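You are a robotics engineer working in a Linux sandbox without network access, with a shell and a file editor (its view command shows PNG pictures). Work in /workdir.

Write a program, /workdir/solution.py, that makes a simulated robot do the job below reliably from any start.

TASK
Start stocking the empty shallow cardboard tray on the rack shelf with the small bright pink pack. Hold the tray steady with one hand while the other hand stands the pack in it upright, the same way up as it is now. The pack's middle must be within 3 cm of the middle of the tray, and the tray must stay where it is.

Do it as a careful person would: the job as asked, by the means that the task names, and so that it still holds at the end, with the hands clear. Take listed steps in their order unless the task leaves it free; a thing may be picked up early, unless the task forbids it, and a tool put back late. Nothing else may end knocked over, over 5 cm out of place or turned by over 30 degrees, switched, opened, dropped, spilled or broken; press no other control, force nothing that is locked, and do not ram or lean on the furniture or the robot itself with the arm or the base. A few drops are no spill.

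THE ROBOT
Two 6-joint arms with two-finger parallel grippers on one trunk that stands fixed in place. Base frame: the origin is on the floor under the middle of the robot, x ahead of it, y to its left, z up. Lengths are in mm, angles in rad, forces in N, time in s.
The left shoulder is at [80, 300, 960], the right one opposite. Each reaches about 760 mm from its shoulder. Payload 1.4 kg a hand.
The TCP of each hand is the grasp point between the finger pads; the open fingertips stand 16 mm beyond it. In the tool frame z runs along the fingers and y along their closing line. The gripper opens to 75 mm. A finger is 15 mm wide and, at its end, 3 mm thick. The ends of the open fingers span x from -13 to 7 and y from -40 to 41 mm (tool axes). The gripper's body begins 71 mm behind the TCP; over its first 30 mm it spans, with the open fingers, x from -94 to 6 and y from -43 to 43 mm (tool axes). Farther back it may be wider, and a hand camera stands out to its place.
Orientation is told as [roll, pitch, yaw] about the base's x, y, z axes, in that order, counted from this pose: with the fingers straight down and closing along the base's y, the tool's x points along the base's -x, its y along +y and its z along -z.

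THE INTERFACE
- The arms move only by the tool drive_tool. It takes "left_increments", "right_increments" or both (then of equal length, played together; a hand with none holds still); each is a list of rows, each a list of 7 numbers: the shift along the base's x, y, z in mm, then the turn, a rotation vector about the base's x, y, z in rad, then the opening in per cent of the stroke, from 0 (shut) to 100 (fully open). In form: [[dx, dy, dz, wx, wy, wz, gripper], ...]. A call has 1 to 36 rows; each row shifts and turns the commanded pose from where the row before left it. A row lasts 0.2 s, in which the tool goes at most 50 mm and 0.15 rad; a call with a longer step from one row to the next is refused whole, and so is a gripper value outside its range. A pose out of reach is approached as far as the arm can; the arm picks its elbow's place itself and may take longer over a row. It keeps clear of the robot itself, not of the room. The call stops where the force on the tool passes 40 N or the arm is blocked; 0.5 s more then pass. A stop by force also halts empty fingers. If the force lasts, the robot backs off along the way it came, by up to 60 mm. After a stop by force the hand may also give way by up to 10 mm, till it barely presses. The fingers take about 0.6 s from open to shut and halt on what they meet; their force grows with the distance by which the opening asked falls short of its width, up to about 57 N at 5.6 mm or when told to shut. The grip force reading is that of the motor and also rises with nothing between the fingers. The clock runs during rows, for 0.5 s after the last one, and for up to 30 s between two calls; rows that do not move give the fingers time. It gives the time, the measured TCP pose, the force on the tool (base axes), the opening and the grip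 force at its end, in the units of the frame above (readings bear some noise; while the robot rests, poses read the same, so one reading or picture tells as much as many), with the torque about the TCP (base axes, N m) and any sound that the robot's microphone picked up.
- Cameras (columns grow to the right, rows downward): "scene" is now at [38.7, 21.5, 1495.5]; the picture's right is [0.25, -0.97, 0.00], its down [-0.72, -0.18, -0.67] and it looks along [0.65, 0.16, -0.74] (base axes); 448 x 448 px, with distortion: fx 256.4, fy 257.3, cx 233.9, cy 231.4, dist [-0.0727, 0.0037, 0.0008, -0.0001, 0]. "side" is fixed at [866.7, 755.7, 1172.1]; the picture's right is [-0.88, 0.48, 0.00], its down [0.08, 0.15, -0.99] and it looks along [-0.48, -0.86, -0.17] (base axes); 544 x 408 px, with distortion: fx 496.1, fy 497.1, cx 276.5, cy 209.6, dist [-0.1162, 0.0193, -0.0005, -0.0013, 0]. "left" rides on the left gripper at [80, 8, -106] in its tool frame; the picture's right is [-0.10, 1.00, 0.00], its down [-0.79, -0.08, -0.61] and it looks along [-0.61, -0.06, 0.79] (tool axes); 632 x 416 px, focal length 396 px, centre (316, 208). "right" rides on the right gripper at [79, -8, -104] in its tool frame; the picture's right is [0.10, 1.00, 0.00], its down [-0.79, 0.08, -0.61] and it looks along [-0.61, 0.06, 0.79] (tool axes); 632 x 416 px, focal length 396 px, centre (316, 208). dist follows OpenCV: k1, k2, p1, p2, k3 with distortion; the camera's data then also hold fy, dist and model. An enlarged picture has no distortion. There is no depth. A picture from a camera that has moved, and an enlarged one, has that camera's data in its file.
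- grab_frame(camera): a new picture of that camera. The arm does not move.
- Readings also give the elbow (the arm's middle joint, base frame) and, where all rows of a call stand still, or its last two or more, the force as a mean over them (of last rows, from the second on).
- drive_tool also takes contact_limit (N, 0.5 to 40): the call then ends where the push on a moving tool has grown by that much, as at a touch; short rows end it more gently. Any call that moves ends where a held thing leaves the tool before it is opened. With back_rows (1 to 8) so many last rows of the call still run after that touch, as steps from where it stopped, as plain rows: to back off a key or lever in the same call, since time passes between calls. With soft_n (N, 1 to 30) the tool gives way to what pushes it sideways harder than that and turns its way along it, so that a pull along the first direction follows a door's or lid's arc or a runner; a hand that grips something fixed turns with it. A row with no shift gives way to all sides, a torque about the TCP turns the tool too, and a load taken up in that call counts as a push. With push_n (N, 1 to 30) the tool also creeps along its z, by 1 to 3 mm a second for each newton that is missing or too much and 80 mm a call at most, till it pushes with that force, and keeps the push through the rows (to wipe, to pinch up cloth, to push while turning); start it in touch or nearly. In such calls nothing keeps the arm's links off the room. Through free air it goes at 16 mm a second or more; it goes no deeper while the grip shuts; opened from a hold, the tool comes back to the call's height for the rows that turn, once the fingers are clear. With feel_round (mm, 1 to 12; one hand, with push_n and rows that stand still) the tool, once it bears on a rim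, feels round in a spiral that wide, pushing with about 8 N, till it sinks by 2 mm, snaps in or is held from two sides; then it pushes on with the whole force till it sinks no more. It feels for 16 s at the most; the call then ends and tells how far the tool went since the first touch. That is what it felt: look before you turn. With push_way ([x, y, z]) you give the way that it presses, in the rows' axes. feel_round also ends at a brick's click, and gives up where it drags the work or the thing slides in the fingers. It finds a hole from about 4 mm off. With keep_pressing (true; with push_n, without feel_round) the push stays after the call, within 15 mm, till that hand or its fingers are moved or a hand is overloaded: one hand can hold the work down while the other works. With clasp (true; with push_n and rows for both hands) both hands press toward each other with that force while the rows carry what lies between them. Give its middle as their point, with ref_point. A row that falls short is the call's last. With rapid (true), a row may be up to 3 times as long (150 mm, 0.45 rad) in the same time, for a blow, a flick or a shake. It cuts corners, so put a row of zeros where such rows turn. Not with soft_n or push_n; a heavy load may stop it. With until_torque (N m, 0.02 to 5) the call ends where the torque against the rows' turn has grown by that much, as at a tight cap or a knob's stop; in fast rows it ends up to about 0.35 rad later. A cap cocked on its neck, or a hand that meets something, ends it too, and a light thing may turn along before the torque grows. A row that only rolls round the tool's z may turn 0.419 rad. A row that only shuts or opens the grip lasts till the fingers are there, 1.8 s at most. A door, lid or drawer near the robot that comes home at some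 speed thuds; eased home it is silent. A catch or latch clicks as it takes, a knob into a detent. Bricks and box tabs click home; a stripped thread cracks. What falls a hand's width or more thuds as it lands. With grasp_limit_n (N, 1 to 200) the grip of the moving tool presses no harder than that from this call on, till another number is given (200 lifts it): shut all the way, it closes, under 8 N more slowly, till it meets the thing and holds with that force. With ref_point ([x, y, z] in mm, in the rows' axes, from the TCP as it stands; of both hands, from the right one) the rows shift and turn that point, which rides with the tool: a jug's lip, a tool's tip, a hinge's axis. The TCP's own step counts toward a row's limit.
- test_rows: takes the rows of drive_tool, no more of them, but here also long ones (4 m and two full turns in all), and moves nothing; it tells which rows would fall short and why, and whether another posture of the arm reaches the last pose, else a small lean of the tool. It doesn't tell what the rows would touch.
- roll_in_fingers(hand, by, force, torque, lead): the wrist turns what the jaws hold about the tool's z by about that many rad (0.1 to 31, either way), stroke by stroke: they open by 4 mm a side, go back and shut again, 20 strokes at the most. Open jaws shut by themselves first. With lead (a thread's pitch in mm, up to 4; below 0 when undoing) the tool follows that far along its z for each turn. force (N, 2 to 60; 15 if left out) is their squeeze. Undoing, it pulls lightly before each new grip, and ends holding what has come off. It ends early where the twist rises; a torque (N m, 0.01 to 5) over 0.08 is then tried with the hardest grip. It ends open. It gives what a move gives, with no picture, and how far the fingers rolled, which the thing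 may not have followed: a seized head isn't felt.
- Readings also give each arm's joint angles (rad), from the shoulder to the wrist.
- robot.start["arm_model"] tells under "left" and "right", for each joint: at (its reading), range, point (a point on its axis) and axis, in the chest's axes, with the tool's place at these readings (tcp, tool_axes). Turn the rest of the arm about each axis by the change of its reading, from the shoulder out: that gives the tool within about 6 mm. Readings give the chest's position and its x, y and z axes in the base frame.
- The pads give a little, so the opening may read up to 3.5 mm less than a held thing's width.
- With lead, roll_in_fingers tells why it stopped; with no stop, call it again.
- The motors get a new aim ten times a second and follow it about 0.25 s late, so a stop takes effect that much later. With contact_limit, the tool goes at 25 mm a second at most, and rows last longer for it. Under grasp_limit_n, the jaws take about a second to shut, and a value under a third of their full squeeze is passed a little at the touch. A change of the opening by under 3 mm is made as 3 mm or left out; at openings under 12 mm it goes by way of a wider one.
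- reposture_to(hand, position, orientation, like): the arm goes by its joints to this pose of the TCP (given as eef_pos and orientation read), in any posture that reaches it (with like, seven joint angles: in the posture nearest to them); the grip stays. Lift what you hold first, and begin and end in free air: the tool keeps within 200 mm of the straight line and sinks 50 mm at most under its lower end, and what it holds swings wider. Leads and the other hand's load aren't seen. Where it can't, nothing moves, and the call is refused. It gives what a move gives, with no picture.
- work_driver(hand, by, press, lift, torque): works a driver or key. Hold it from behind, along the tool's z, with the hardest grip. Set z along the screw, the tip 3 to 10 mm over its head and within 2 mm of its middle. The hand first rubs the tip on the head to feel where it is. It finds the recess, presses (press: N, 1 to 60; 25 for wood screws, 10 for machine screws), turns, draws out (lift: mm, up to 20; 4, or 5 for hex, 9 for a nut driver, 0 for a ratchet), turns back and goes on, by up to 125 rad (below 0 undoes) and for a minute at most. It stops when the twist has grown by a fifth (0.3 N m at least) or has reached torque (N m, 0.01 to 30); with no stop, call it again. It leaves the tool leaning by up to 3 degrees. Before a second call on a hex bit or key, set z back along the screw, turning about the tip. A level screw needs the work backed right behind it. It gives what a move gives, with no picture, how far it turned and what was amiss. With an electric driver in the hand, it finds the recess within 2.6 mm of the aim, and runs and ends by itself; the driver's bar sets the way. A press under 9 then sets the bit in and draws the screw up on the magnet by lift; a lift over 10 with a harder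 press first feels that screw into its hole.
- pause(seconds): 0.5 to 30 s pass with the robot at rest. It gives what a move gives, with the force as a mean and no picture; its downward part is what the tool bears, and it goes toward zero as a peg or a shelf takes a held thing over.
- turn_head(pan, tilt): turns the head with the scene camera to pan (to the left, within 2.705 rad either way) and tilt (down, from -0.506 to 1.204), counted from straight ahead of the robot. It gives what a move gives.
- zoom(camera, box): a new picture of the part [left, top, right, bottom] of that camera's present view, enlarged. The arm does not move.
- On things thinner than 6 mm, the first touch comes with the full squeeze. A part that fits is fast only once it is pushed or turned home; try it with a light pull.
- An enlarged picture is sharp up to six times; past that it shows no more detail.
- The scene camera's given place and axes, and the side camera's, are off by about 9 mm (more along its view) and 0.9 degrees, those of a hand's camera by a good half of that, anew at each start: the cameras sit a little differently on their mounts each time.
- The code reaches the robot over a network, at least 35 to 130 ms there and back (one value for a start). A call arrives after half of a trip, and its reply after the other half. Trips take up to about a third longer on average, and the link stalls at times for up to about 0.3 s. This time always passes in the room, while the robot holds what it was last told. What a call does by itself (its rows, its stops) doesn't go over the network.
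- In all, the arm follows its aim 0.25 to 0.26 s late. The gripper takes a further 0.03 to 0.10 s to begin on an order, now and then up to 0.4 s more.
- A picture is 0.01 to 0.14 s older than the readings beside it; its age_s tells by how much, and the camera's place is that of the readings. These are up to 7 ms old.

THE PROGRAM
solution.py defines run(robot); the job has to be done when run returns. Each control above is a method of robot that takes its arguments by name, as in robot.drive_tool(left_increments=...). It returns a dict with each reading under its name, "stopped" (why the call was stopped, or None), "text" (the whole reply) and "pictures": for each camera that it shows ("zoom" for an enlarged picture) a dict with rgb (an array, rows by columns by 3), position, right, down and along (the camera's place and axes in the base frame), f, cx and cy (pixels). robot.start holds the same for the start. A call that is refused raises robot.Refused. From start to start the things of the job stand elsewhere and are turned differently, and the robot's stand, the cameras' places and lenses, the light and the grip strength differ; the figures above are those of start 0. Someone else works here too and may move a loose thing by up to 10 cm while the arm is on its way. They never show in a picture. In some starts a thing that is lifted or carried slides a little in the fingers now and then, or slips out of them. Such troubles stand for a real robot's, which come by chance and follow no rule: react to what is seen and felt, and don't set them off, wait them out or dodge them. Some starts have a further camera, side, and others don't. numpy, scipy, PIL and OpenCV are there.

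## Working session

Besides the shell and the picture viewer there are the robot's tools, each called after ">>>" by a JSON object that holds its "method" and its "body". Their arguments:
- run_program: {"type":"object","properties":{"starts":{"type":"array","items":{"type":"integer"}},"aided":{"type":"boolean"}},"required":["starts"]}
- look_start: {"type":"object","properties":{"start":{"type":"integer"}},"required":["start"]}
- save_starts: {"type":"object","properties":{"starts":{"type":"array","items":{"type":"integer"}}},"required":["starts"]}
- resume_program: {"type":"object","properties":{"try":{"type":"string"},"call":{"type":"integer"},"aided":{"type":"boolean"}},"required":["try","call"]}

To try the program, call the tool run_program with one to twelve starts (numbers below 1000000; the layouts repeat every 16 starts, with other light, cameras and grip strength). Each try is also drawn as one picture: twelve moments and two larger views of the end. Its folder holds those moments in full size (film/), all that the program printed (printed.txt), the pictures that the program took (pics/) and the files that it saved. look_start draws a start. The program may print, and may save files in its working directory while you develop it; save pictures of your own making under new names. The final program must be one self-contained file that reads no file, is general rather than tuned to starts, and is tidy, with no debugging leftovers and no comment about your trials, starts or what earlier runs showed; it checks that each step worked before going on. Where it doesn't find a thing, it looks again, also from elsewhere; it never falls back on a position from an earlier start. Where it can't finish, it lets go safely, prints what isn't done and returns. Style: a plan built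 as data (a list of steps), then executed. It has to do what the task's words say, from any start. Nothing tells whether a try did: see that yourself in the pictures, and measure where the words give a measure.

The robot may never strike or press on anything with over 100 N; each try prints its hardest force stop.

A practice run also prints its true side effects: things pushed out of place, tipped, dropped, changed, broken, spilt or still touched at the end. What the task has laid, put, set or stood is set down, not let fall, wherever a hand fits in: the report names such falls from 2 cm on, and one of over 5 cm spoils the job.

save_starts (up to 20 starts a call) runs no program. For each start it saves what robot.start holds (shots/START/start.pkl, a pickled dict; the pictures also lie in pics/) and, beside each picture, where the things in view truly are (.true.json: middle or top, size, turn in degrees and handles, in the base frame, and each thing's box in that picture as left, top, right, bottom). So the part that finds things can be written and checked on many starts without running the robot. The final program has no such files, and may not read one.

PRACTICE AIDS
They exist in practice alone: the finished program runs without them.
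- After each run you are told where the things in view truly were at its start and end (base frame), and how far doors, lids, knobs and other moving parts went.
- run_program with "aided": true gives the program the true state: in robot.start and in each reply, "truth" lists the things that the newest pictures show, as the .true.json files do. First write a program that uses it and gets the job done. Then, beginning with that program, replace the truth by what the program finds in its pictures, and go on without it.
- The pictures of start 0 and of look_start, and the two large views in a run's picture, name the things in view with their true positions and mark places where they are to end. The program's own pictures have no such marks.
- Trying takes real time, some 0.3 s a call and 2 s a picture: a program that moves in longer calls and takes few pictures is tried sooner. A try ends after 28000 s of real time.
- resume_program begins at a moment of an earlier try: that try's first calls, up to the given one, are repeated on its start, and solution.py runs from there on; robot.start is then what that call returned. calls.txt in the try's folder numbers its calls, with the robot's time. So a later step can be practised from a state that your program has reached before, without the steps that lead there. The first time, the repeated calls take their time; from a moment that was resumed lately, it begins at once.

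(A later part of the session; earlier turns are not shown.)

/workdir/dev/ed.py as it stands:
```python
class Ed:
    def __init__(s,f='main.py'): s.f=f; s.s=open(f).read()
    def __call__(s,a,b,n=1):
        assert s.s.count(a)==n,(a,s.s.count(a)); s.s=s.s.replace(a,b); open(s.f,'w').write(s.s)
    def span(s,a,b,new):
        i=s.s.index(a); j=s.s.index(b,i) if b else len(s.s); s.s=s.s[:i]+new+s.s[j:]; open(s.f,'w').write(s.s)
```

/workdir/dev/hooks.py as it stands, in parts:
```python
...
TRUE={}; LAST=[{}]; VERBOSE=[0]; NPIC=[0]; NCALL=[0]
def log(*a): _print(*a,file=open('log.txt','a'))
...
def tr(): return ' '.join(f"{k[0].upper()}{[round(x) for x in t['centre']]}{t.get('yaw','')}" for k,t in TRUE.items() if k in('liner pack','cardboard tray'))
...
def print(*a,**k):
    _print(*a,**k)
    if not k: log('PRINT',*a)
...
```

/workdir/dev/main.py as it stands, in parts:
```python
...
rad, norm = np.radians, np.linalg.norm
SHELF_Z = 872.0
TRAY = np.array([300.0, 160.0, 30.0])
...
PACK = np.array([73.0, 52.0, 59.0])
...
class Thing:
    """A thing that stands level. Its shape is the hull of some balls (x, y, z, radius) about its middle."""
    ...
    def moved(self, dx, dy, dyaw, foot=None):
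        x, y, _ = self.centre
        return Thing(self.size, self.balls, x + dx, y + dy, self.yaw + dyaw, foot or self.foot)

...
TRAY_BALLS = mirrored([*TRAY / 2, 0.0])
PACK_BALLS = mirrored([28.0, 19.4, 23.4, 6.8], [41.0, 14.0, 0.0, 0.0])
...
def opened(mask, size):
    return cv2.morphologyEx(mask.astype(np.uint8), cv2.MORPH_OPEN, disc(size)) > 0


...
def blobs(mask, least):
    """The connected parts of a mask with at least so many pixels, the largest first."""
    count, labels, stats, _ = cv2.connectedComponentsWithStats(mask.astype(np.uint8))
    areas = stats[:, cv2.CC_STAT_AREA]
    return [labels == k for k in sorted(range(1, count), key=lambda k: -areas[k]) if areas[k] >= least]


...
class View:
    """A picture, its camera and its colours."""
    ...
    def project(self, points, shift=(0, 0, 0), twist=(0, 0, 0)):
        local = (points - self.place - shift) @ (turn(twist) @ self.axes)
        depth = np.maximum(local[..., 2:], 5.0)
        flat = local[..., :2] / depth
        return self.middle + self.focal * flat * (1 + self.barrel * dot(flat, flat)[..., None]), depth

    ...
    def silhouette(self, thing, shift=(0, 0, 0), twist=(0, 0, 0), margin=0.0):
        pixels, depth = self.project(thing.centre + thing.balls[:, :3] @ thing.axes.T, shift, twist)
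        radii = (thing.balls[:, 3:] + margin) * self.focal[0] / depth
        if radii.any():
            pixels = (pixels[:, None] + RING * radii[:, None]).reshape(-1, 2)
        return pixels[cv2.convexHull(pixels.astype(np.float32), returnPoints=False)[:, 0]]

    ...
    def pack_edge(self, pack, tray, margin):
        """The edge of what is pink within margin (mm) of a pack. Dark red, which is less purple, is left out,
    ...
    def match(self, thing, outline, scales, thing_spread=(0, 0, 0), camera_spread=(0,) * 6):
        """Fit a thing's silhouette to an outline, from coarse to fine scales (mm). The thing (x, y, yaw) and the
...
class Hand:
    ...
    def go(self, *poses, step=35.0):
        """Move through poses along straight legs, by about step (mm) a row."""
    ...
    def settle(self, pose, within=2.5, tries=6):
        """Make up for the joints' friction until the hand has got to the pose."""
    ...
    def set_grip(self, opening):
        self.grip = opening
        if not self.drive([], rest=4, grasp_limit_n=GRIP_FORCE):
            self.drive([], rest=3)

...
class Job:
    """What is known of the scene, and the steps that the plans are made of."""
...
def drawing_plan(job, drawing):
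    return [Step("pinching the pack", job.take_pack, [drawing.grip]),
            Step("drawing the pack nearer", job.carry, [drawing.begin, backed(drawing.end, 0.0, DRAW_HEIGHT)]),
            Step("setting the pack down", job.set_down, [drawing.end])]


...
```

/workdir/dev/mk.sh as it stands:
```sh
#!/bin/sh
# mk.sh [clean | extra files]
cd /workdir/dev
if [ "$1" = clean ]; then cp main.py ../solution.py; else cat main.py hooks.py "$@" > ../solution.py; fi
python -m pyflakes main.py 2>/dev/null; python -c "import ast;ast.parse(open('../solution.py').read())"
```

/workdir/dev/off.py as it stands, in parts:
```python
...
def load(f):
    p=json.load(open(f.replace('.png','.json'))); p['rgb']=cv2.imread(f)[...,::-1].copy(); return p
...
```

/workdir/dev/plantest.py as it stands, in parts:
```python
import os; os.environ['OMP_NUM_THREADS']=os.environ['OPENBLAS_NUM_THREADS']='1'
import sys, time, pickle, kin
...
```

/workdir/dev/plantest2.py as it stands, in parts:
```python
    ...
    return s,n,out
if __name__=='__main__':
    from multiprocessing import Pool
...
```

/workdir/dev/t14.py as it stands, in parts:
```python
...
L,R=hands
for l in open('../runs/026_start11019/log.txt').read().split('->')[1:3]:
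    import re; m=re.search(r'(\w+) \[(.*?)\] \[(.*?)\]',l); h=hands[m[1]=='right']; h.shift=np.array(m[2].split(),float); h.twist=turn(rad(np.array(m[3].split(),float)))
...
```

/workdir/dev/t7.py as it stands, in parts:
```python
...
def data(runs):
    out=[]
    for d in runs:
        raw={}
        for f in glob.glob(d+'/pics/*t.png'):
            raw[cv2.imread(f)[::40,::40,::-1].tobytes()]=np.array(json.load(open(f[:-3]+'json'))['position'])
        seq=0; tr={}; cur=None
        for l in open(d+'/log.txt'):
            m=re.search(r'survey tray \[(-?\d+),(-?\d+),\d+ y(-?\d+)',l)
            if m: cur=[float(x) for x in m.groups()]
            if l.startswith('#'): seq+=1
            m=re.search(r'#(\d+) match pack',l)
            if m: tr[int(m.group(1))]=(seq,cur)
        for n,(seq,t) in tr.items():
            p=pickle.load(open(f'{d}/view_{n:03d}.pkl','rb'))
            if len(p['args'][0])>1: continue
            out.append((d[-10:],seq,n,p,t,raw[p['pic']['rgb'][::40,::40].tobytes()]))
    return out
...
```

View /workdir/dev/m.png

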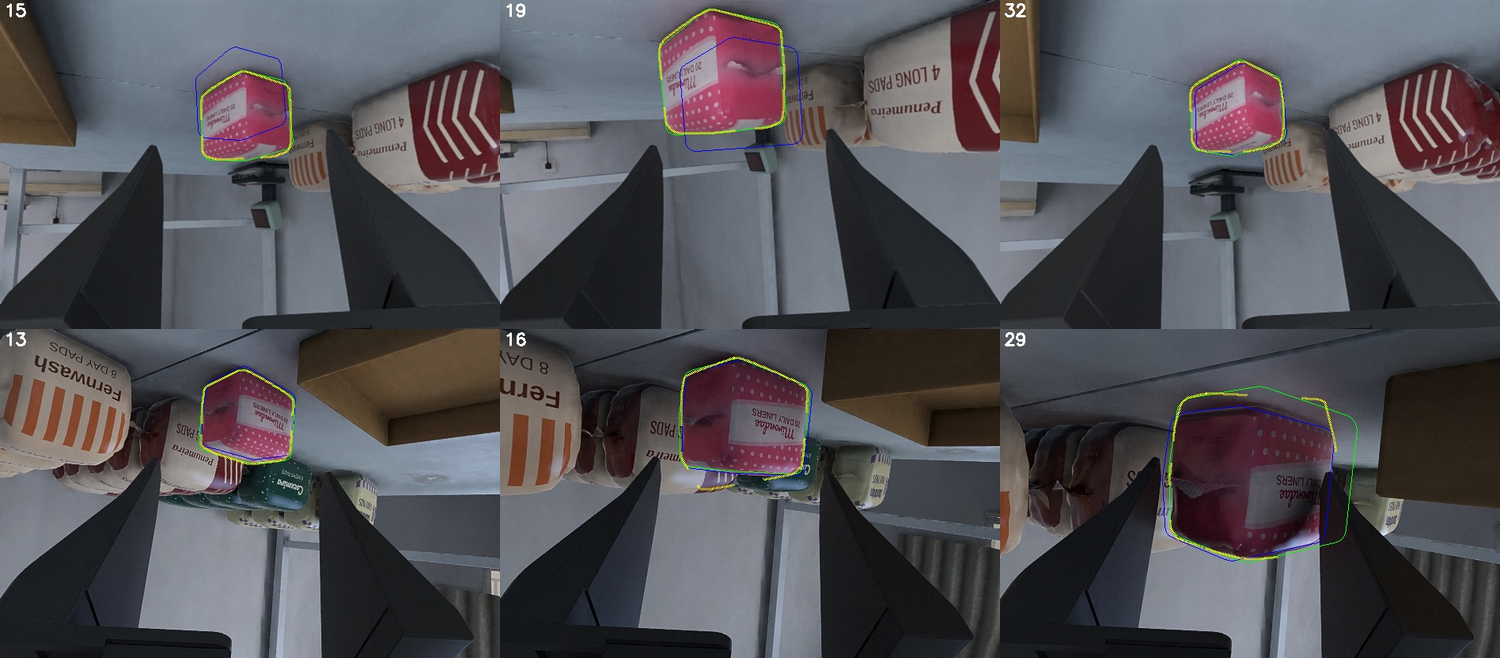

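```bash
cd /workdir/dev; cat > t15.py <<'E'
import os; os.environ['OMP_NUM_THREADS']=os.environ['OPENBLAS_NUM_THREADS']='1'
import glob,pickle,re,sys,main
from main import *
from multiprocessing import Pool
cv2.setNumThreads(1)
def data(pats):
    out=[]
    for d in sorted(sum([glob.glob(f'../runs/{p}_*') for p in pats],[])):
        for l in open(d+'/log.txt'):
            m=re.search(r'survey tray \[(-?\d+),(-?\d+),\d+ y(-?\d+)',l)
            if m: cur=[float(x) for x in m.groups()]
            if l.startswith('#'): k=0; step=l
            m=re.search(r'#(\d+) match pack',l)
            if m:
                out.append((d,int(m[1]),cur,k if ('pinching' in step or 'taking' in step) else 3)); k+=1
    return out
def one(a):
    (d,n,t,k),main.TINT=a
    p=pickle.load(open(f'{d}/view_{n:03d}.pkl','rb'))
    v=View(p['pic']); v.gripper=np.unpackbits(p['gripper']).reshape(v.shape)>0
    pack=Thing(PACK,PACK_BALLS,*p['thing']); tray=Thing(TRAY,TRAY_BALLS,t[0],t[1],rad(t[2]))
    e=v.pack_edge(pack,tray,30); r=v.match(pack,e,*p['args'][0],**p['args'][1])
    im=p['pic']['rgb'].copy(); cv2.polylines(im,[v.silhouette(r.thing,r.shift,r.twist).round().astype(np.int32)],True,(0,255,0))
    for x in e.astype(int): cv2.circle(im,tuple(x.tolist()),1,(255,255,0))
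    c=v.project(pack.centre)[0].round().astype(int); im=cv2.resize(cv2.getRectSubPix(im,(320,320),(float(c[0]),float(c[1]))),(240,240))
    cv2.putText(im,f'{d.split("start")[1]} {n} {r.met:.2f} {norm(r.shift):.0f}',(3,15),0,.5,(255,255,255),2)
    return r.shift,r.met,im
if __name__=='__main__':
    D=[x for x in data(['021','026','027']) if x[3]<3 or x[1]%3==0]; K=np.array([x[3] for x in D]); print(len(D))
    with Pool(2) as P:
      for par in eval(sys.argv[1]):
        R=P.map(one,[(x,par) for x in D]); S=np.array([r[0] for r in R]); M=np.array([r[1] for r in R])
        print(par,'met',np.percentile(M,[0,2,10,50]).round(2),*[f'st{k} {np.percentile(norm(S[K==k],axis=1),[50,90,100]).round(1)} z{S[K==k,2].mean():.1f}' for k in range(4)],flush=True)
    ims=[R[i][2] for i in np.argsort(M)[:18]]
    cv2.imwrite('m.png',np.vstack([np.hstack(ims[i:i+6]) for i in range(0,18,6)])[...,::-1])
E
python - <<'E'
from ed import Ed
rep=Ed()
rep('''        self.red = red - green
''','''        self.red = red - green
        self.tint = self.red / (red + green + 0.03)
''')
rep("(self.red > 0.2 * (red + green + 0.03)) & (np.abs","(self.tint > 0.2) & (np.abs")
rep('''        parts = [blob for blob in blobs(opened(mask, 5), 30)''','''        mask &= self.tint > TINT * np.median(self.tint[seed])
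        parts = [blob for blob in blobs(opened(mask, 5), 30)''')
E
time python t15.py "[0,0.2,0.45,0.32]"
```

```text
216
0 met [0.74 0.84 0.91 0.97] st0 [ 7.2 11.7 21.6] z-1.7 st1 [ 3.6  7.7 18.5] z-1.4 st2 [ 2.4  4.5 16.2] z0.4 st3 [ 3.1  7.1 10.5] z0.8
0.2 met [0.75 0.85 0.91 0.97] st0 [ 6.9 11.9 21.4] z-1.5 st1 [ 3.5  7.8 18.5] z-1.2 st2 [2.5 4.4 7.2] z0.4 st3 [ 3.3  7.1 10.6] z0.8
0.45 met [0.76 0.81 0.91 0.96] st0 [ 5.6 17.6 24.5] z1.6 st1 [ 5.8 10.2 18. ] z0.6 st2 [ 3.7  6.9 21. ] z1.0 st3 [ 4.1  9.2 14.3] z1.3
0.32 met [0.75 0.82 0.91 0.97] st0 [ 5.9 14.  20.4] z-0.3 st1 [ 3.8  7.7 18.3] z-0.4 st2 [2.8 5.2 8.5] z0.6 st3 [ 3.8  8.6 11.1] z1.1
real	0m16.787s
user	0m29.820s
sys	0m0.555s
```

View /workdir/dev/m.png

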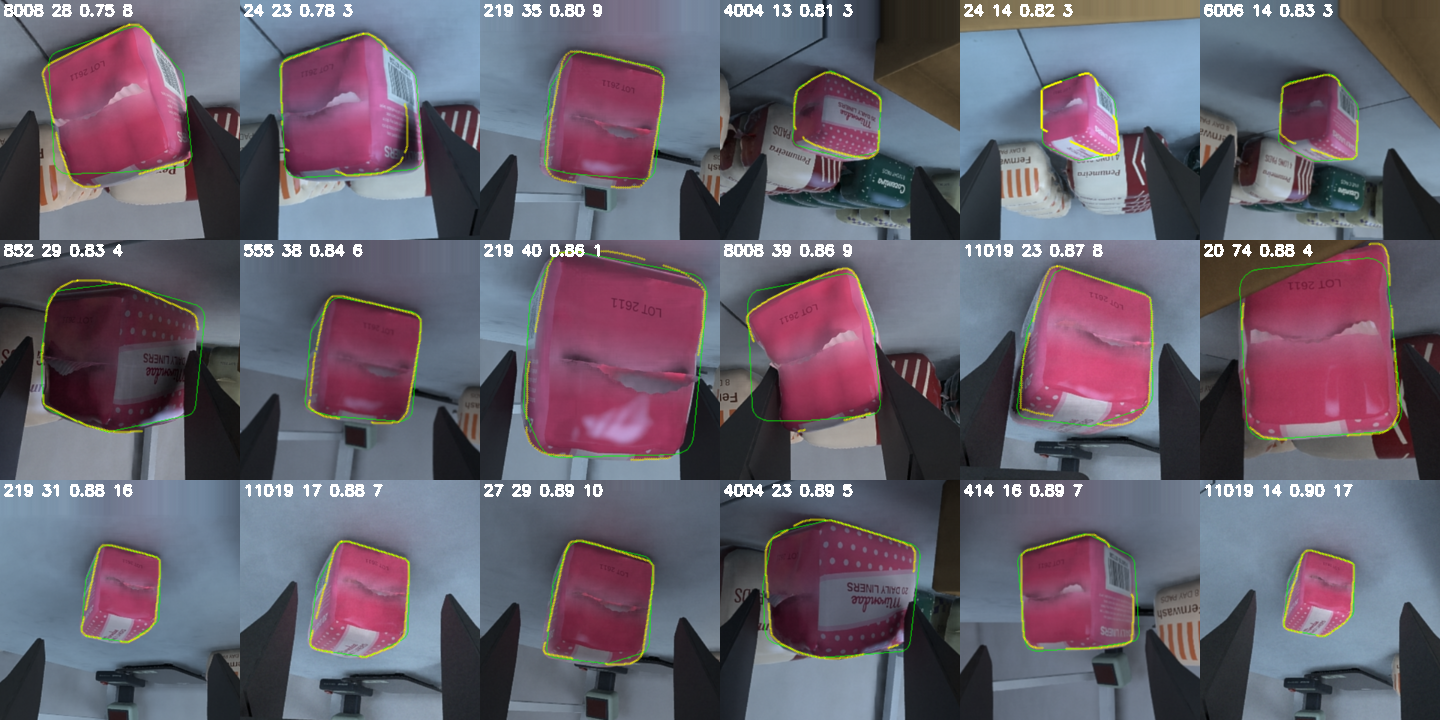

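```bash
cd /workdir/dev; python - <<'E'
from ed import Ed
rep=Ed()
rep('''        mask &= self.tint > TINT * np.median(self.tint[seed])
''','''        mask &= self.tint > 0.2 * np.median(self.tint[seed])
''')
E
cat > fault.py <<'E'

# practice-only faults; KIND is chosen by layout from FAULTS
ROUNDS=6
_F={'used':False}
def kind(job):
    if 'k' not in _F:
        c=TRUE['cardboard tray']['centre']; _F['k']=FAULTS[min(FAULTS,key=lambda p:np.hypot(p[0]-c[0],p[1]-c[1]))]; log('FAULT',_F['k'])
    return _F['k']
_carry=Job.carry
def carry(self,*poses):
    k=kind(self)
    if k[0]=='drop' and not _F['used'] and poses[0][2]>SHELF_Z+70:
        _F['used']=True; h=self.load.hand; _carry(self,poses[0]); p=poses[0]+k[1]*(poses[1]-poses[0]); h.go(p); h.settle(p,within=5); g=h.grip
        h.set_grip(62.); h.set_grip(g); log('FAULT dropped',tr()); return _carry(self,poses[1])
    return _carry(self,*poses)
Job.carry=carry
_wp=working_plan
def working_plan(job):
    k=kind(job)
    if k[0]=='move' and not _F['used']: _F['used']=True; job.pack=job.pack.moved(*k[1:])
    plan=_wp(job)
    if k[0]=='off' and not _F['used'] and len(plan)>3:
        _F['used']=True; d=np.r_[job.tray.axes[:2,:2]@k[1:],0,0,0]; plan[2].arguments[1]+=d; plan[3].arguments[0]=plan[3].arguments[0]+d
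    return plan
E
cat > f1.py <<'E'
FAULTS={(525,88):('drop',0.0),(450,-3):('drop',0.5),(454,7):('drop',0.75),(536,116):('drop',0.6),(443,13):('off',45,0),(530,66):('off',-20,-25),(425,-175):('move',-20,50,0.3),(487,-61):('move',15,-18,0.2)}
E
./mk.sh f1.py fault.py
```

```text
(no output)
```

>>> {"method": "run_program", "body": {"starts": [333,47,7015,240,211,219,414,6006], "aided": true}}

```text
start 333: the program ran to its end; ended at 174 s after 120 calls; force stops 0; side effects: none; picture: runs/028_start333/film.png
truly, at the start (base frame, mm): cardboard tray middle [525.0, 88.0, 887.0], turned 89.0 degrees; liner pack middle [664.0, -133.0, 902.0], turned -179.0 degrees; delivery tray top [525.0, 88.0, 876.0], turned 89.0 degrees; black flask flip lid middle [444.0, -404.0, 532.0], turned to 0.5 degrees (shut 0.0, open 125.0); black flask lock ring middle [413.0, -379.0, 511.0], turned to 0.0 degrees (shut 0.0, open 120.0); black flask button middle [414.0, -380.0, 504.0], slid to -0.0 (shut 0.0, open 3.0); black flask head middle [443.0, -403.0, 504.0], turned -128.0 degrees; green flask flip lid middle [442.0, -508.0, 527.0], turned to 0.6 degrees (shut 0.0, open 125.0); green flask lock ring middle [412.0, -491.0, 507.0], turned to 0.0 degrees (shut 0.0, open 120.0); green flask button middle [413.0, -491.0, 500.0], slid to -0.0 (shut 0.0, open 3.0)
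truly, at the end (base frame, mm): cardboard tray middle [525.0, 90.0, 887.0], turned 89.0 degrees; liner pack middle [526.0, 81.0, 907.0]; delivery tray top [525.0, 90.0, 876.0], turned 89.0 degrees
truly, parts that move: black flask flip lid turns from 0 (shut) to 125 (open) degrees: 0.5 at the start, 0.5 to 0.5 on the way, 0.5 at the end; black flask lock ring turns from 0 (shut) to 120 (open) degrees: 0 at the start, 0 to 0 on the way, 0 at the end; black flask button slides from 0 (shut) to 3 (open) mm: -0 at the start, -0 to -0 on the way, -0 at the end; green flask flip lid turns from 0 (shut) to 125 (open) degrees: 0.6 at the start, 0.6 to 0.6 on the way, 0.6 at the end; green flask lock ring turns from 0 (shut) to 120 (open) degrees: 0 at the start, 0 to 0 on the way, 0 at the end; green flask button slides from 0 (shut) to 3 (open) mm: -0 at the start, -0 to -0 on the way, -0 at the end; bench scale tare button slides from 0 (shut) to 2 (open) mm: -0 at the start, -0 to -0 on the way, -0 at the end
Trouble in carrying the pack: the pack has slipped out of the fingers.
Done: the pack stands in the middle of the tray.

start 47: the program ran to its end; ended at 87 s after 57 calls; force stops 0; side effects: none; picture: runs/028_start47/film.png
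truly, at the start (base frame, mm): cardboard tray middle [450.0, -3.0, 887.0], turned 95.0 degrees; liner pack middle [623.0, 0.0, 902.0], turned -22.0 degrees; delivery tray top [450.0, -3.0, 876.0], turned 95.0 degrees; black flask flip lid middle [444.0, -404.0, 532.0], turned to 0.5 degrees (shut 0.0, open 125.0); black flask lock ring middle [413.0, -379.0, 511.0], turned to 0.0 degrees (shut 0.0, open 120.0); black flask button middle [414.0, -380.0, 504.0], slid to -0.0 (shut 0.0, open 3.0); black flask head middle [443.0, -403.0, 504.0], turned -128.0 degrees; green flask flip lid middle [442.0, -508.0, 527.0], turned to 0.6 degrees (shut 0.0, open 125.0); green flask lock ring middle [412.0, -491.0, 507.0], turned to 0.0 degrees (shut 0.0, open 120.0); green flask button middle [413.0, -491.0, 500.0], slid to -0.0 (shut 0.0, open 3.0)
truly, at the end (base frame, mm): cardboard tray middle [451.0, -4.0, 887.0], turned 94.0 degrees; liner pack middle [455.0, -5.0, 907.0]; delivery tray top [451.0, -4.0, 876.0], turned 94.0 degrees
truly, parts that move: black flask flip lid turns from 0 (shut) to 125 (open) degrees: 0.5 at the start, 0.5 to 0.5 on the way, 0.5 at the end; black flask lock ring turns from 0 (shut) to 120 (open) degrees: 0 at the start, 0 to 0 on the way, 0 at the end; black flask button slides from 0 (shut) to 3 (open) mm: -0 at the start, -0 to -0 on the way, -0 at the end; green flask flip lid turns from 0 (shut) to 125 (open) degrees: 0.6 at the start, 0.6 to 0.6 on the way, 0.6 at the end; green flask lock ring turns from 0 (shut) to 120 (open) degrees: 0 at the start, 0 to 0 on the way, 0 at the end; green flask button slides from 0 (shut) to 3 (open) mm: -0 at the start, -0 to -0 on the way, -0 at the end; soap pump slides from 0 (shut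) to 13 (open) mm: -0 at the start, -0 to -0 on the way, -0 at the end
Done: the pack stands in the middle of the tray.

start 7015: the program ran to its end; ended at 89 s after 55 calls; force stops 0; side effects: none; picture: runs/028_start7015/film.png
truly, at the start (base frame, mm): cardboard tray middle [454.0, 7.0, 887.0], turned -87.0 degrees; liner pack middle [593.0, 15.0, 902.0], turned -178.0 degrees; delivery tray top [454.0, 7.0, 876.0], turned -87.0 degrees; black flask flip lid middle [444.0, -404.0, 532.0], turned to 0.5 degrees (shut 0.0, open 125.0); black flask lock ring middle [413.0, -379.0, 511.0], turned to 0.0 degrees (shut 0.0, open 120.0); black flask button middle [414.0, -380.0, 504.0], slid to -0.0 (shut 0.0, open 3.0); black flask head middle [443.0, -403.0, 504.0], turned -128.0 degrees; green flask flip lid middle [442.0, -508.0, 527.0], turned to 0.6 degrees (shut 0.0, open 125.0); green flask lock ring middle [412.0, -491.0, 507.0], turned to 0.0 degrees (shut 0.0, open 120.0); green flask button middle [413.0, -491.0, 500.0], slid to -0.0 (shut 0.0, open 3.0)
truly, at the end (base frame, mm): cardboard tray middle [453.0, 7.0, 887.0], turned -87.0 degrees; liner pack middle [462.0, 17.0, 907.0]; delivery tray top [453.0, 7.0, 876.0], turned -87.0 degrees
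truly, parts that move: black flask flip lid turns from 0 (shut) to 125 (open) degrees: 0.5 at the start, 0.5 to 0.5 on the way, 0.5 at the end; black flask lock ring turns from 0 (shut) to 120 (open) degrees: 0 at the start, 0 to 0 on the way, 0 at the end; black flask button slides from 0 (shut) to 3 (open) mm: -0 at the start, -0 to -0 on the way, -0 at the end; green flask flip lid turns from 0 (shut) to 125 (open) degrees: 0.6 at the start, 0.6 to 0.6 on the way, 0.6 at the end; green flask lock ring turns from 0 (shut) to 120 (open) degrees: 0 at the start, 0 to 0 on the way, 0 at the end; green flask button slides from 0 (shut) to 3 (open) mm: -0 at the start, -0 to -0 on the way, -0 at the end; soap pump slides from 0 (shut) to 13 (open) mm: -0 at the start, -0 to -0 on the way, -0 at the end
Trouble in carrying the pack: the pack has slipped out of the fingers.
Done: the pack stands in the middle of the tray.

start 240: the program ran to its end; ended at 169 s after 124 calls; force stops 0; side effects: none; picture: runs/028_start240/film.png
truly, at the start (base frame, mm): cardboard tray middle [536.0, 116.0, 887.0], turned -18.0 degrees; liner pack middle [715.0, -93.0, 902.0], turned 1.0 degrees; delivery tray top [536.0, 116.0, 876.0], turned -18.0 degrees; black flask flip lid middle [494.0, -404.0, 532.0], turned to 0.5 degrees (shut 0.0, open 125.0); black flask lock ring middle [463.0, -379.0, 511.0], turned to 0.0 degrees (shut 0.0, open 120.0); black flask button middle [464.0, -380.0, 504.0], slid to -0.0 (shut 0.0, open 3.0); black flask head middle [493.0, -403.0, 504.0], turned -128.0 degrees
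truly, at the end (base frame, mm): cardboard tray middle [535.0, 116.0, 887.0], turned -19.0 degrees; liner pack middle [539.0, 87.0, 907.0]; delivery tray top [535.0, 116.0, 876.0], turned -19.0 degrees
truly, parts that move: black flask flip lid turns from 0 (shut) to 125 (open) degrees: 0.5 at the start, 0.5 to 0.5 on the way, 0.5 at the end; black flask lock ring turns from 0 (shut) to 120 (open) degrees: 0 at the start, 0 to 0 on the way, 0 at the end; black flask button slides from 0 (shut) to 3 (open) mm: -0 at the start, -0 to -0 on the way, -0 at the end
Trouble in carrying the pack: the pack has slipped out of the fingers.
Trouble in holding the tray: the tray is not where it was.
Trouble in lining up the left hand: the left hand's camera does not find the tray.
Trouble in lining up the left hand: the left hand's camera does not find the tray.
Trouble in lining up the left hand: the left hand's camera does not find the tray.
Trouble in lining up the left hand: the left hand's camera does not find the tray.
Not done: the pack does not stand in the middle of the tray.

start 211: the program ran to its end; ended at 139 s after 99 calls; force stops 0; side effects: none; picture: runs/028_start211/film.png
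truly, at the start (base frame, mm): cardboard tray middle [443.0, 13.0, 887.0], turned 73.0 degrees; liner pack middle [630.0, -51.0, 902.0], turned 144.0 degrees; delivery tray top [443.0, 13.0, 876.0], turned 73.0 degrees; black flask flip lid middle [444.0, -404.0, 532.0], turned to 0.5 degrees (shut 0.0, open 125.0); black flask lock ring middle [413.0, -379.0, 511.0], turned to 0.0 degrees (shut 0.0, open 120.0); black flask button middle [414.0, -380.0, 504.0], slid to -0.0 (shut 0.0, open 3.0); black flask head middle [443.0, -403.0, 504.0], turned -128.0 degrees; green flask flip lid middle [442.0, -508.0, 527.0], turned to 0.6 degrees (shut 0.0, open 125.0); green flask lock ring middle [412.0, -491.0, 507.0], turned to 0.0 degrees (shut 0.0, open 120.0); green flask button middle [413.0, -491.0, 500.0], slid to -0.0 (shut 0.0, open 3.0)
truly, at the end (base frame, mm): cardboard tray middle [442.0, 11.0, 887.0], turned 73.0 degrees; liner pack middle [455.0, 58.0, 907.0]; delivery tray top [442.0, 11.0, 876.0], turned 73.0 degrees
truly, parts that move: black flask flip lid turns from 0 (shut) to 125 (open) degrees: 0.5 at the start, 0.5 to 0.5 on the way, 0.5 at the end; black flask lock ring turns from 0 (shut) to 120 (open) degrees: 0 at the start, 0 to 0 on the way, 0 at the end; black flask button slides from 0 (shut) to 3 (open) mm: -0 at the start, -0 to -0 on the way, -0 at the end; green flask flip lid turns from 0 (shut) to 125 (open) degrees: 0.6 at the start, 0.6 to 0.6 on the way, 0.6 at the end; green flask lock ring turns from 0 (shut) to 120 (open) degrees: 0 at the start, 0 to 0 on the way, 0 at the end; green flask button slides from 0 (shut) to 3 (open) mm: -0 at the start, -0 to -0 on the way, -0 at the end; soap pump slides from 0 (shut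) to 13 (open) mm: -0 at the start, -0 to -0 on the way, -0 at the end
Trouble in lining up the left hand: the left hand's camera does not find the tray.
Trouble in lining up the left hand: the left hand's camera does not find the tray.
Trouble in lining up the left hand: the left hand's camera does not find the tray.
Trouble in lining up the left hand: the left hand's camera does not find the tray.
Trouble in lining up the left hand: the left hand's camera does not find the tray.
Not done: the pack does not stand in the middle of the tray.

start 219: the program ran to its end; ended at 219 s after 147 calls; force stops 0; side effects: none; picture: runs/028_start219/film.png
truly, at the start (base frame, mm): cardboard tray middle [530.0, 66.0, 887.0], turned -6.0 degrees; liner pack middle [489.0, -144.0, 902.0], turned 123.0 degrees; delivery tray top [530.0, 66.0, 876.0], turned -6.0 degrees; black flask flip lid middle [444.0, -404.0, 532.0], turned to 0.5 degrees (shut 0.0, open 125.0); black flask lock ring middle [413.0, -379.0, 511.0], turned to 0.0 degrees (shut 0.0, open 120.0); black flask button middle [414.0, -380.0, 504.0], slid to -0.0 (shut 0.0, open 3.0); black flask head middle [443.0, -403.0, 504.0], turned -128.0 degrees; green flask flip lid middle [442.0, -508.0, 527.0], turned to 0.6 degrees (shut 0.0, open 125.0); green flask lock ring middle [412.0, -491.0, 507.0], turned to 0.0 degrees (shut 0.0, open 120.0); green flask button middle [413.0, -491.0, 500.0], slid to -0.0 (shut 0.0, open 3.0)
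truly, at the end (base frame, mm): cardboard tray middle [531.0, 70.0, 887.0], turned -6.0 degrees; liner pack middle [534.0, 75.0, 907.0]; delivery tray top [531.0, 70.0, 876.0], turned -6.0 degrees
truly, parts that move: black flask flip lid turns from 0 (shut) to 125 (open) degrees: 0.5 at the start, 0.5 to 0.5 on the way, 0.5 at the end; black flask lock ring turns from 0 (shut) to 120 (open) degrees: 0 at the start, 0 to 0 on the way, 0 at the end; black flask button slides from 0 (shut) to 3 (open) mm: -0 at the start, -0 to -0 on the way, -0 at the end; green flask flip lid turns from 0 (shut) to 125 (open) degrees: 0.6 at the start, 0.6 to 0.6 on the way, 0.6 at the end; green flask lock ring turns from 0 (shut) to 120 (open) degrees: 0 at the start, 0 to 0 on the way, 0 at the end; green flask button slides from 0 (shut) to 3 (open) mm: -0 at the start, -0 to -0 on the way, -0 at the end
Trouble in standing the pack in the tray: the right hand does not get to its place.
Trouble in carrying the pack back: the right hand did not get through: out of reach.
Trouble in holding the tray: the tray is not where it was.
Done: the pack stands in the middle of the tray.

start 414: the program ran to its end; ended at 193 s after 122 calls; force stops 0; side effects: none; picture: runs/028_start414/film.png
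truly, at the start (base frame, mm): cardboard tray middle [425.0, -175.0, 887.0], turned 92.0 degrees; liner pack middle [595.0, -125.0, 902.0], turned -29.0 degrees; delivery tray top [425.0, -175.0, 876.0], turned 92.0 degrees; black flask flip lid middle [394.0, -404.0, 532.0], turned to 0.5 degrees (shut 0.0, open 125.0); black flask lock ring middle [363.0, -379.0, 511.0], turned to 0.0 degrees (shut 0.0, open 120.0); black flask button middle [364.0, -380.0, 504.0], slid to -0.0 (shut 0.0, open 3.0); green flask flip lid middle [392.0, -508.0, 527.0], turned to 0.6 degrees (shut 0.0, open 125.0); black flask head middle [393.0, -403.0, 504.0], turned -128.0 degrees; green flask lock ring middle [362.0, -491.0, 507.0], turned to 0.0 degrees (shut 0.0, open 120.0); green flask button middle [363.0, -491.0, 500.0], slid to -0.0 (shut 0.0, open 3.0); green flask head middle [392.0, -508.0, 500.0], turned -120.0 degrees
truly, at the end (base frame, mm): cardboard tray middle [421.0, -174.0, 887.0], turned 94.0 degrees; liner pack middle [420.0, -175.0, 907.0]; delivery tray top [421.0, -174.0, 876.0], turned 94.0 degrees
truly, parts that move: black flask flip lid turns from 0 (shut) to 125 (open) degrees: 0.5 at the start, 0.5 to 0.5 on the way, 0.5 at the end; black flask lock ring turns from 0 (shut) to 120 (open) degrees: 0 at the start, 0 to 0 on the way, 0 at the end; black flask button slides from 0 (shut) to 3 (open) mm: -0 at the start, -0 to -0 on the way, -0 at the end; green flask flip lid turns from 0 (shut) to 125 (open) degrees: 0.6 at the start, 0.6 to 0.6 on the way, 0.6 at the end; green flask lock ring turns from 0 (shut) to 120 (open) degrees: 0 at the start, 0 to 0 on the way, 0 at the end; green flask button slides from 0 (shut) to 3 (open) mm: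 -0 at the start, -0 to -0 on the way, -0 at the end; bench scale tare button slides from 0 (shut) to 2 (open) mm: -0 at the start, -0 to -0 on the way, -0 at the end
Trouble in taking the pack: the pack is not where it was.
Done: the pack stands in the middle of the tray.

start 6006: the program ran to its end; ended at 141 s after 99 calls; force stops 0; side effects: none; picture: runs/028_start6006/film.png
truly, at the start (base frame, mm): cardboard tray middle [487.0, -61.0, 887.0], turned -90.0 degrees; liner pack middle [653.0, -79.0, 902.0], turned 82.0 degrees; delivery tray top [487.0, -61.0, 876.0], turned -90.0 degrees; black flask flip lid middle [444.0, -454.0, 532.0], turned to 0.5 degrees (shut 0.0, open 125.0); black flask lock ring middle [413.0, -429.0, 511.0], turned to 0.0 degrees (shut 0.0, open 120.0); black flask button middle [414.0, -430.0, 504.0], slid to -0.0 (shut 0.0, open 3.0); black flask head middle [443.0, -453.0, 504.0], turned -128.0 degrees
truly, at the end (base frame, mm): cardboard tray middle [483.0, -59.0, 887.0], turned -91.0 degrees; liner pack middle [491.0, -64.0, 907.0]; delivery tray top [483.0, -59.0, 876.0], turned -91.0 degrees
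truly, parts that move: black flask flip lid turns from 0 (shut) to 125 (open) degrees: 0.5 at the start, 0.5 to 0.5 on the way, 0.5 at the end; black flask lock ring turns from 0 (shut) to 120 (open) degrees: 0 at the start, 0 to 0 on the way, 0 at the end; black flask button slides from 0 (shut) to 3 (open) mm: -0 at the start, -0 to -0 on the way, -0 at the end; bench scale tare button slides from 0 (shut) to 2 (open) mm: -0 at the start, -0 to -0 on the way, -0 at the end; soap pump slides from 0 (shut) to 13 (open) mm: -0 at the start, -0 to -0 on the way, -0 at the end
Trouble in drawing the pack nearer: the pack has slipped out of the fingers.
Done: the pack stands in the middle of the tray.
```

```bash
cd /workdir; ls; ls runs | tail -30; cat dev/mk.sh; wc -l dev/*.py
```

```text
dev
pics
runs
shots
solution.py
start0
026_start11019
026_start12012
026_start2018
026_start3011
026_start4004
026_start5013
026_start6006
026_start7015
026_start8008
026_start9017
027_start1234
027_start211
027_start219
027_start226
027_start240
027_start333
027_start414
027_start555
027_start648
027_start777
027_start852
027_start901
028_start211
028_start219
028_start240
028_start333
028_start414
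028_start47
028_start6006
028_start7015
#!/bin/sh
# mk.sh [clean | extra files]
cd /workdir/dev
if [ "$1" = clean ]; then cp main.py ../solution.py; else cat main.py hooks.py "$@" > ../solution.py; fi
python -m pyflakes main.py 2>/dev/null; python -c "import ast;ast.parse(open('../solution.py').read())"
    17 dev/colors.py
     6 dev/ed.py
    10 dev/err.py
    15 dev/exp1.py
    13 dev/exp2.py
    12 dev/exp3.py
    22 dev/exp4.py
    39 dev/exp_common.py
     1 dev/f1.py
    24 dev/fault.py
    64 dev/hooks.py
    38 dev/kin.py
   402 dev/lib.py
   958 dev/main.py
   896 dev/main_b.py
   926 dev/main_c.py
    12 dev/mosaic.py
    14 dev/off.py
    32 dev/plantest.py
    21 dev/plantest2.py
     1 dev/r5.py
    17 dev/reach.py
    11 dev/summ.py
    20 dev/t1.py
    53 dev/t10.py
    18 dev/t11.py
    34 dev/t12.py
    27 dev/t13.py
    16 dev/t14.py
    35 dev/t15.py
    15 dev/t2.py
    29 dev/t3.py
    12 dev/t5.py
    13 dev/t6.py
    43 dev/t7.py
    11 dev/t8.py
    31 dev/t9.py
    31 dev/vis.py
  3939 total
```

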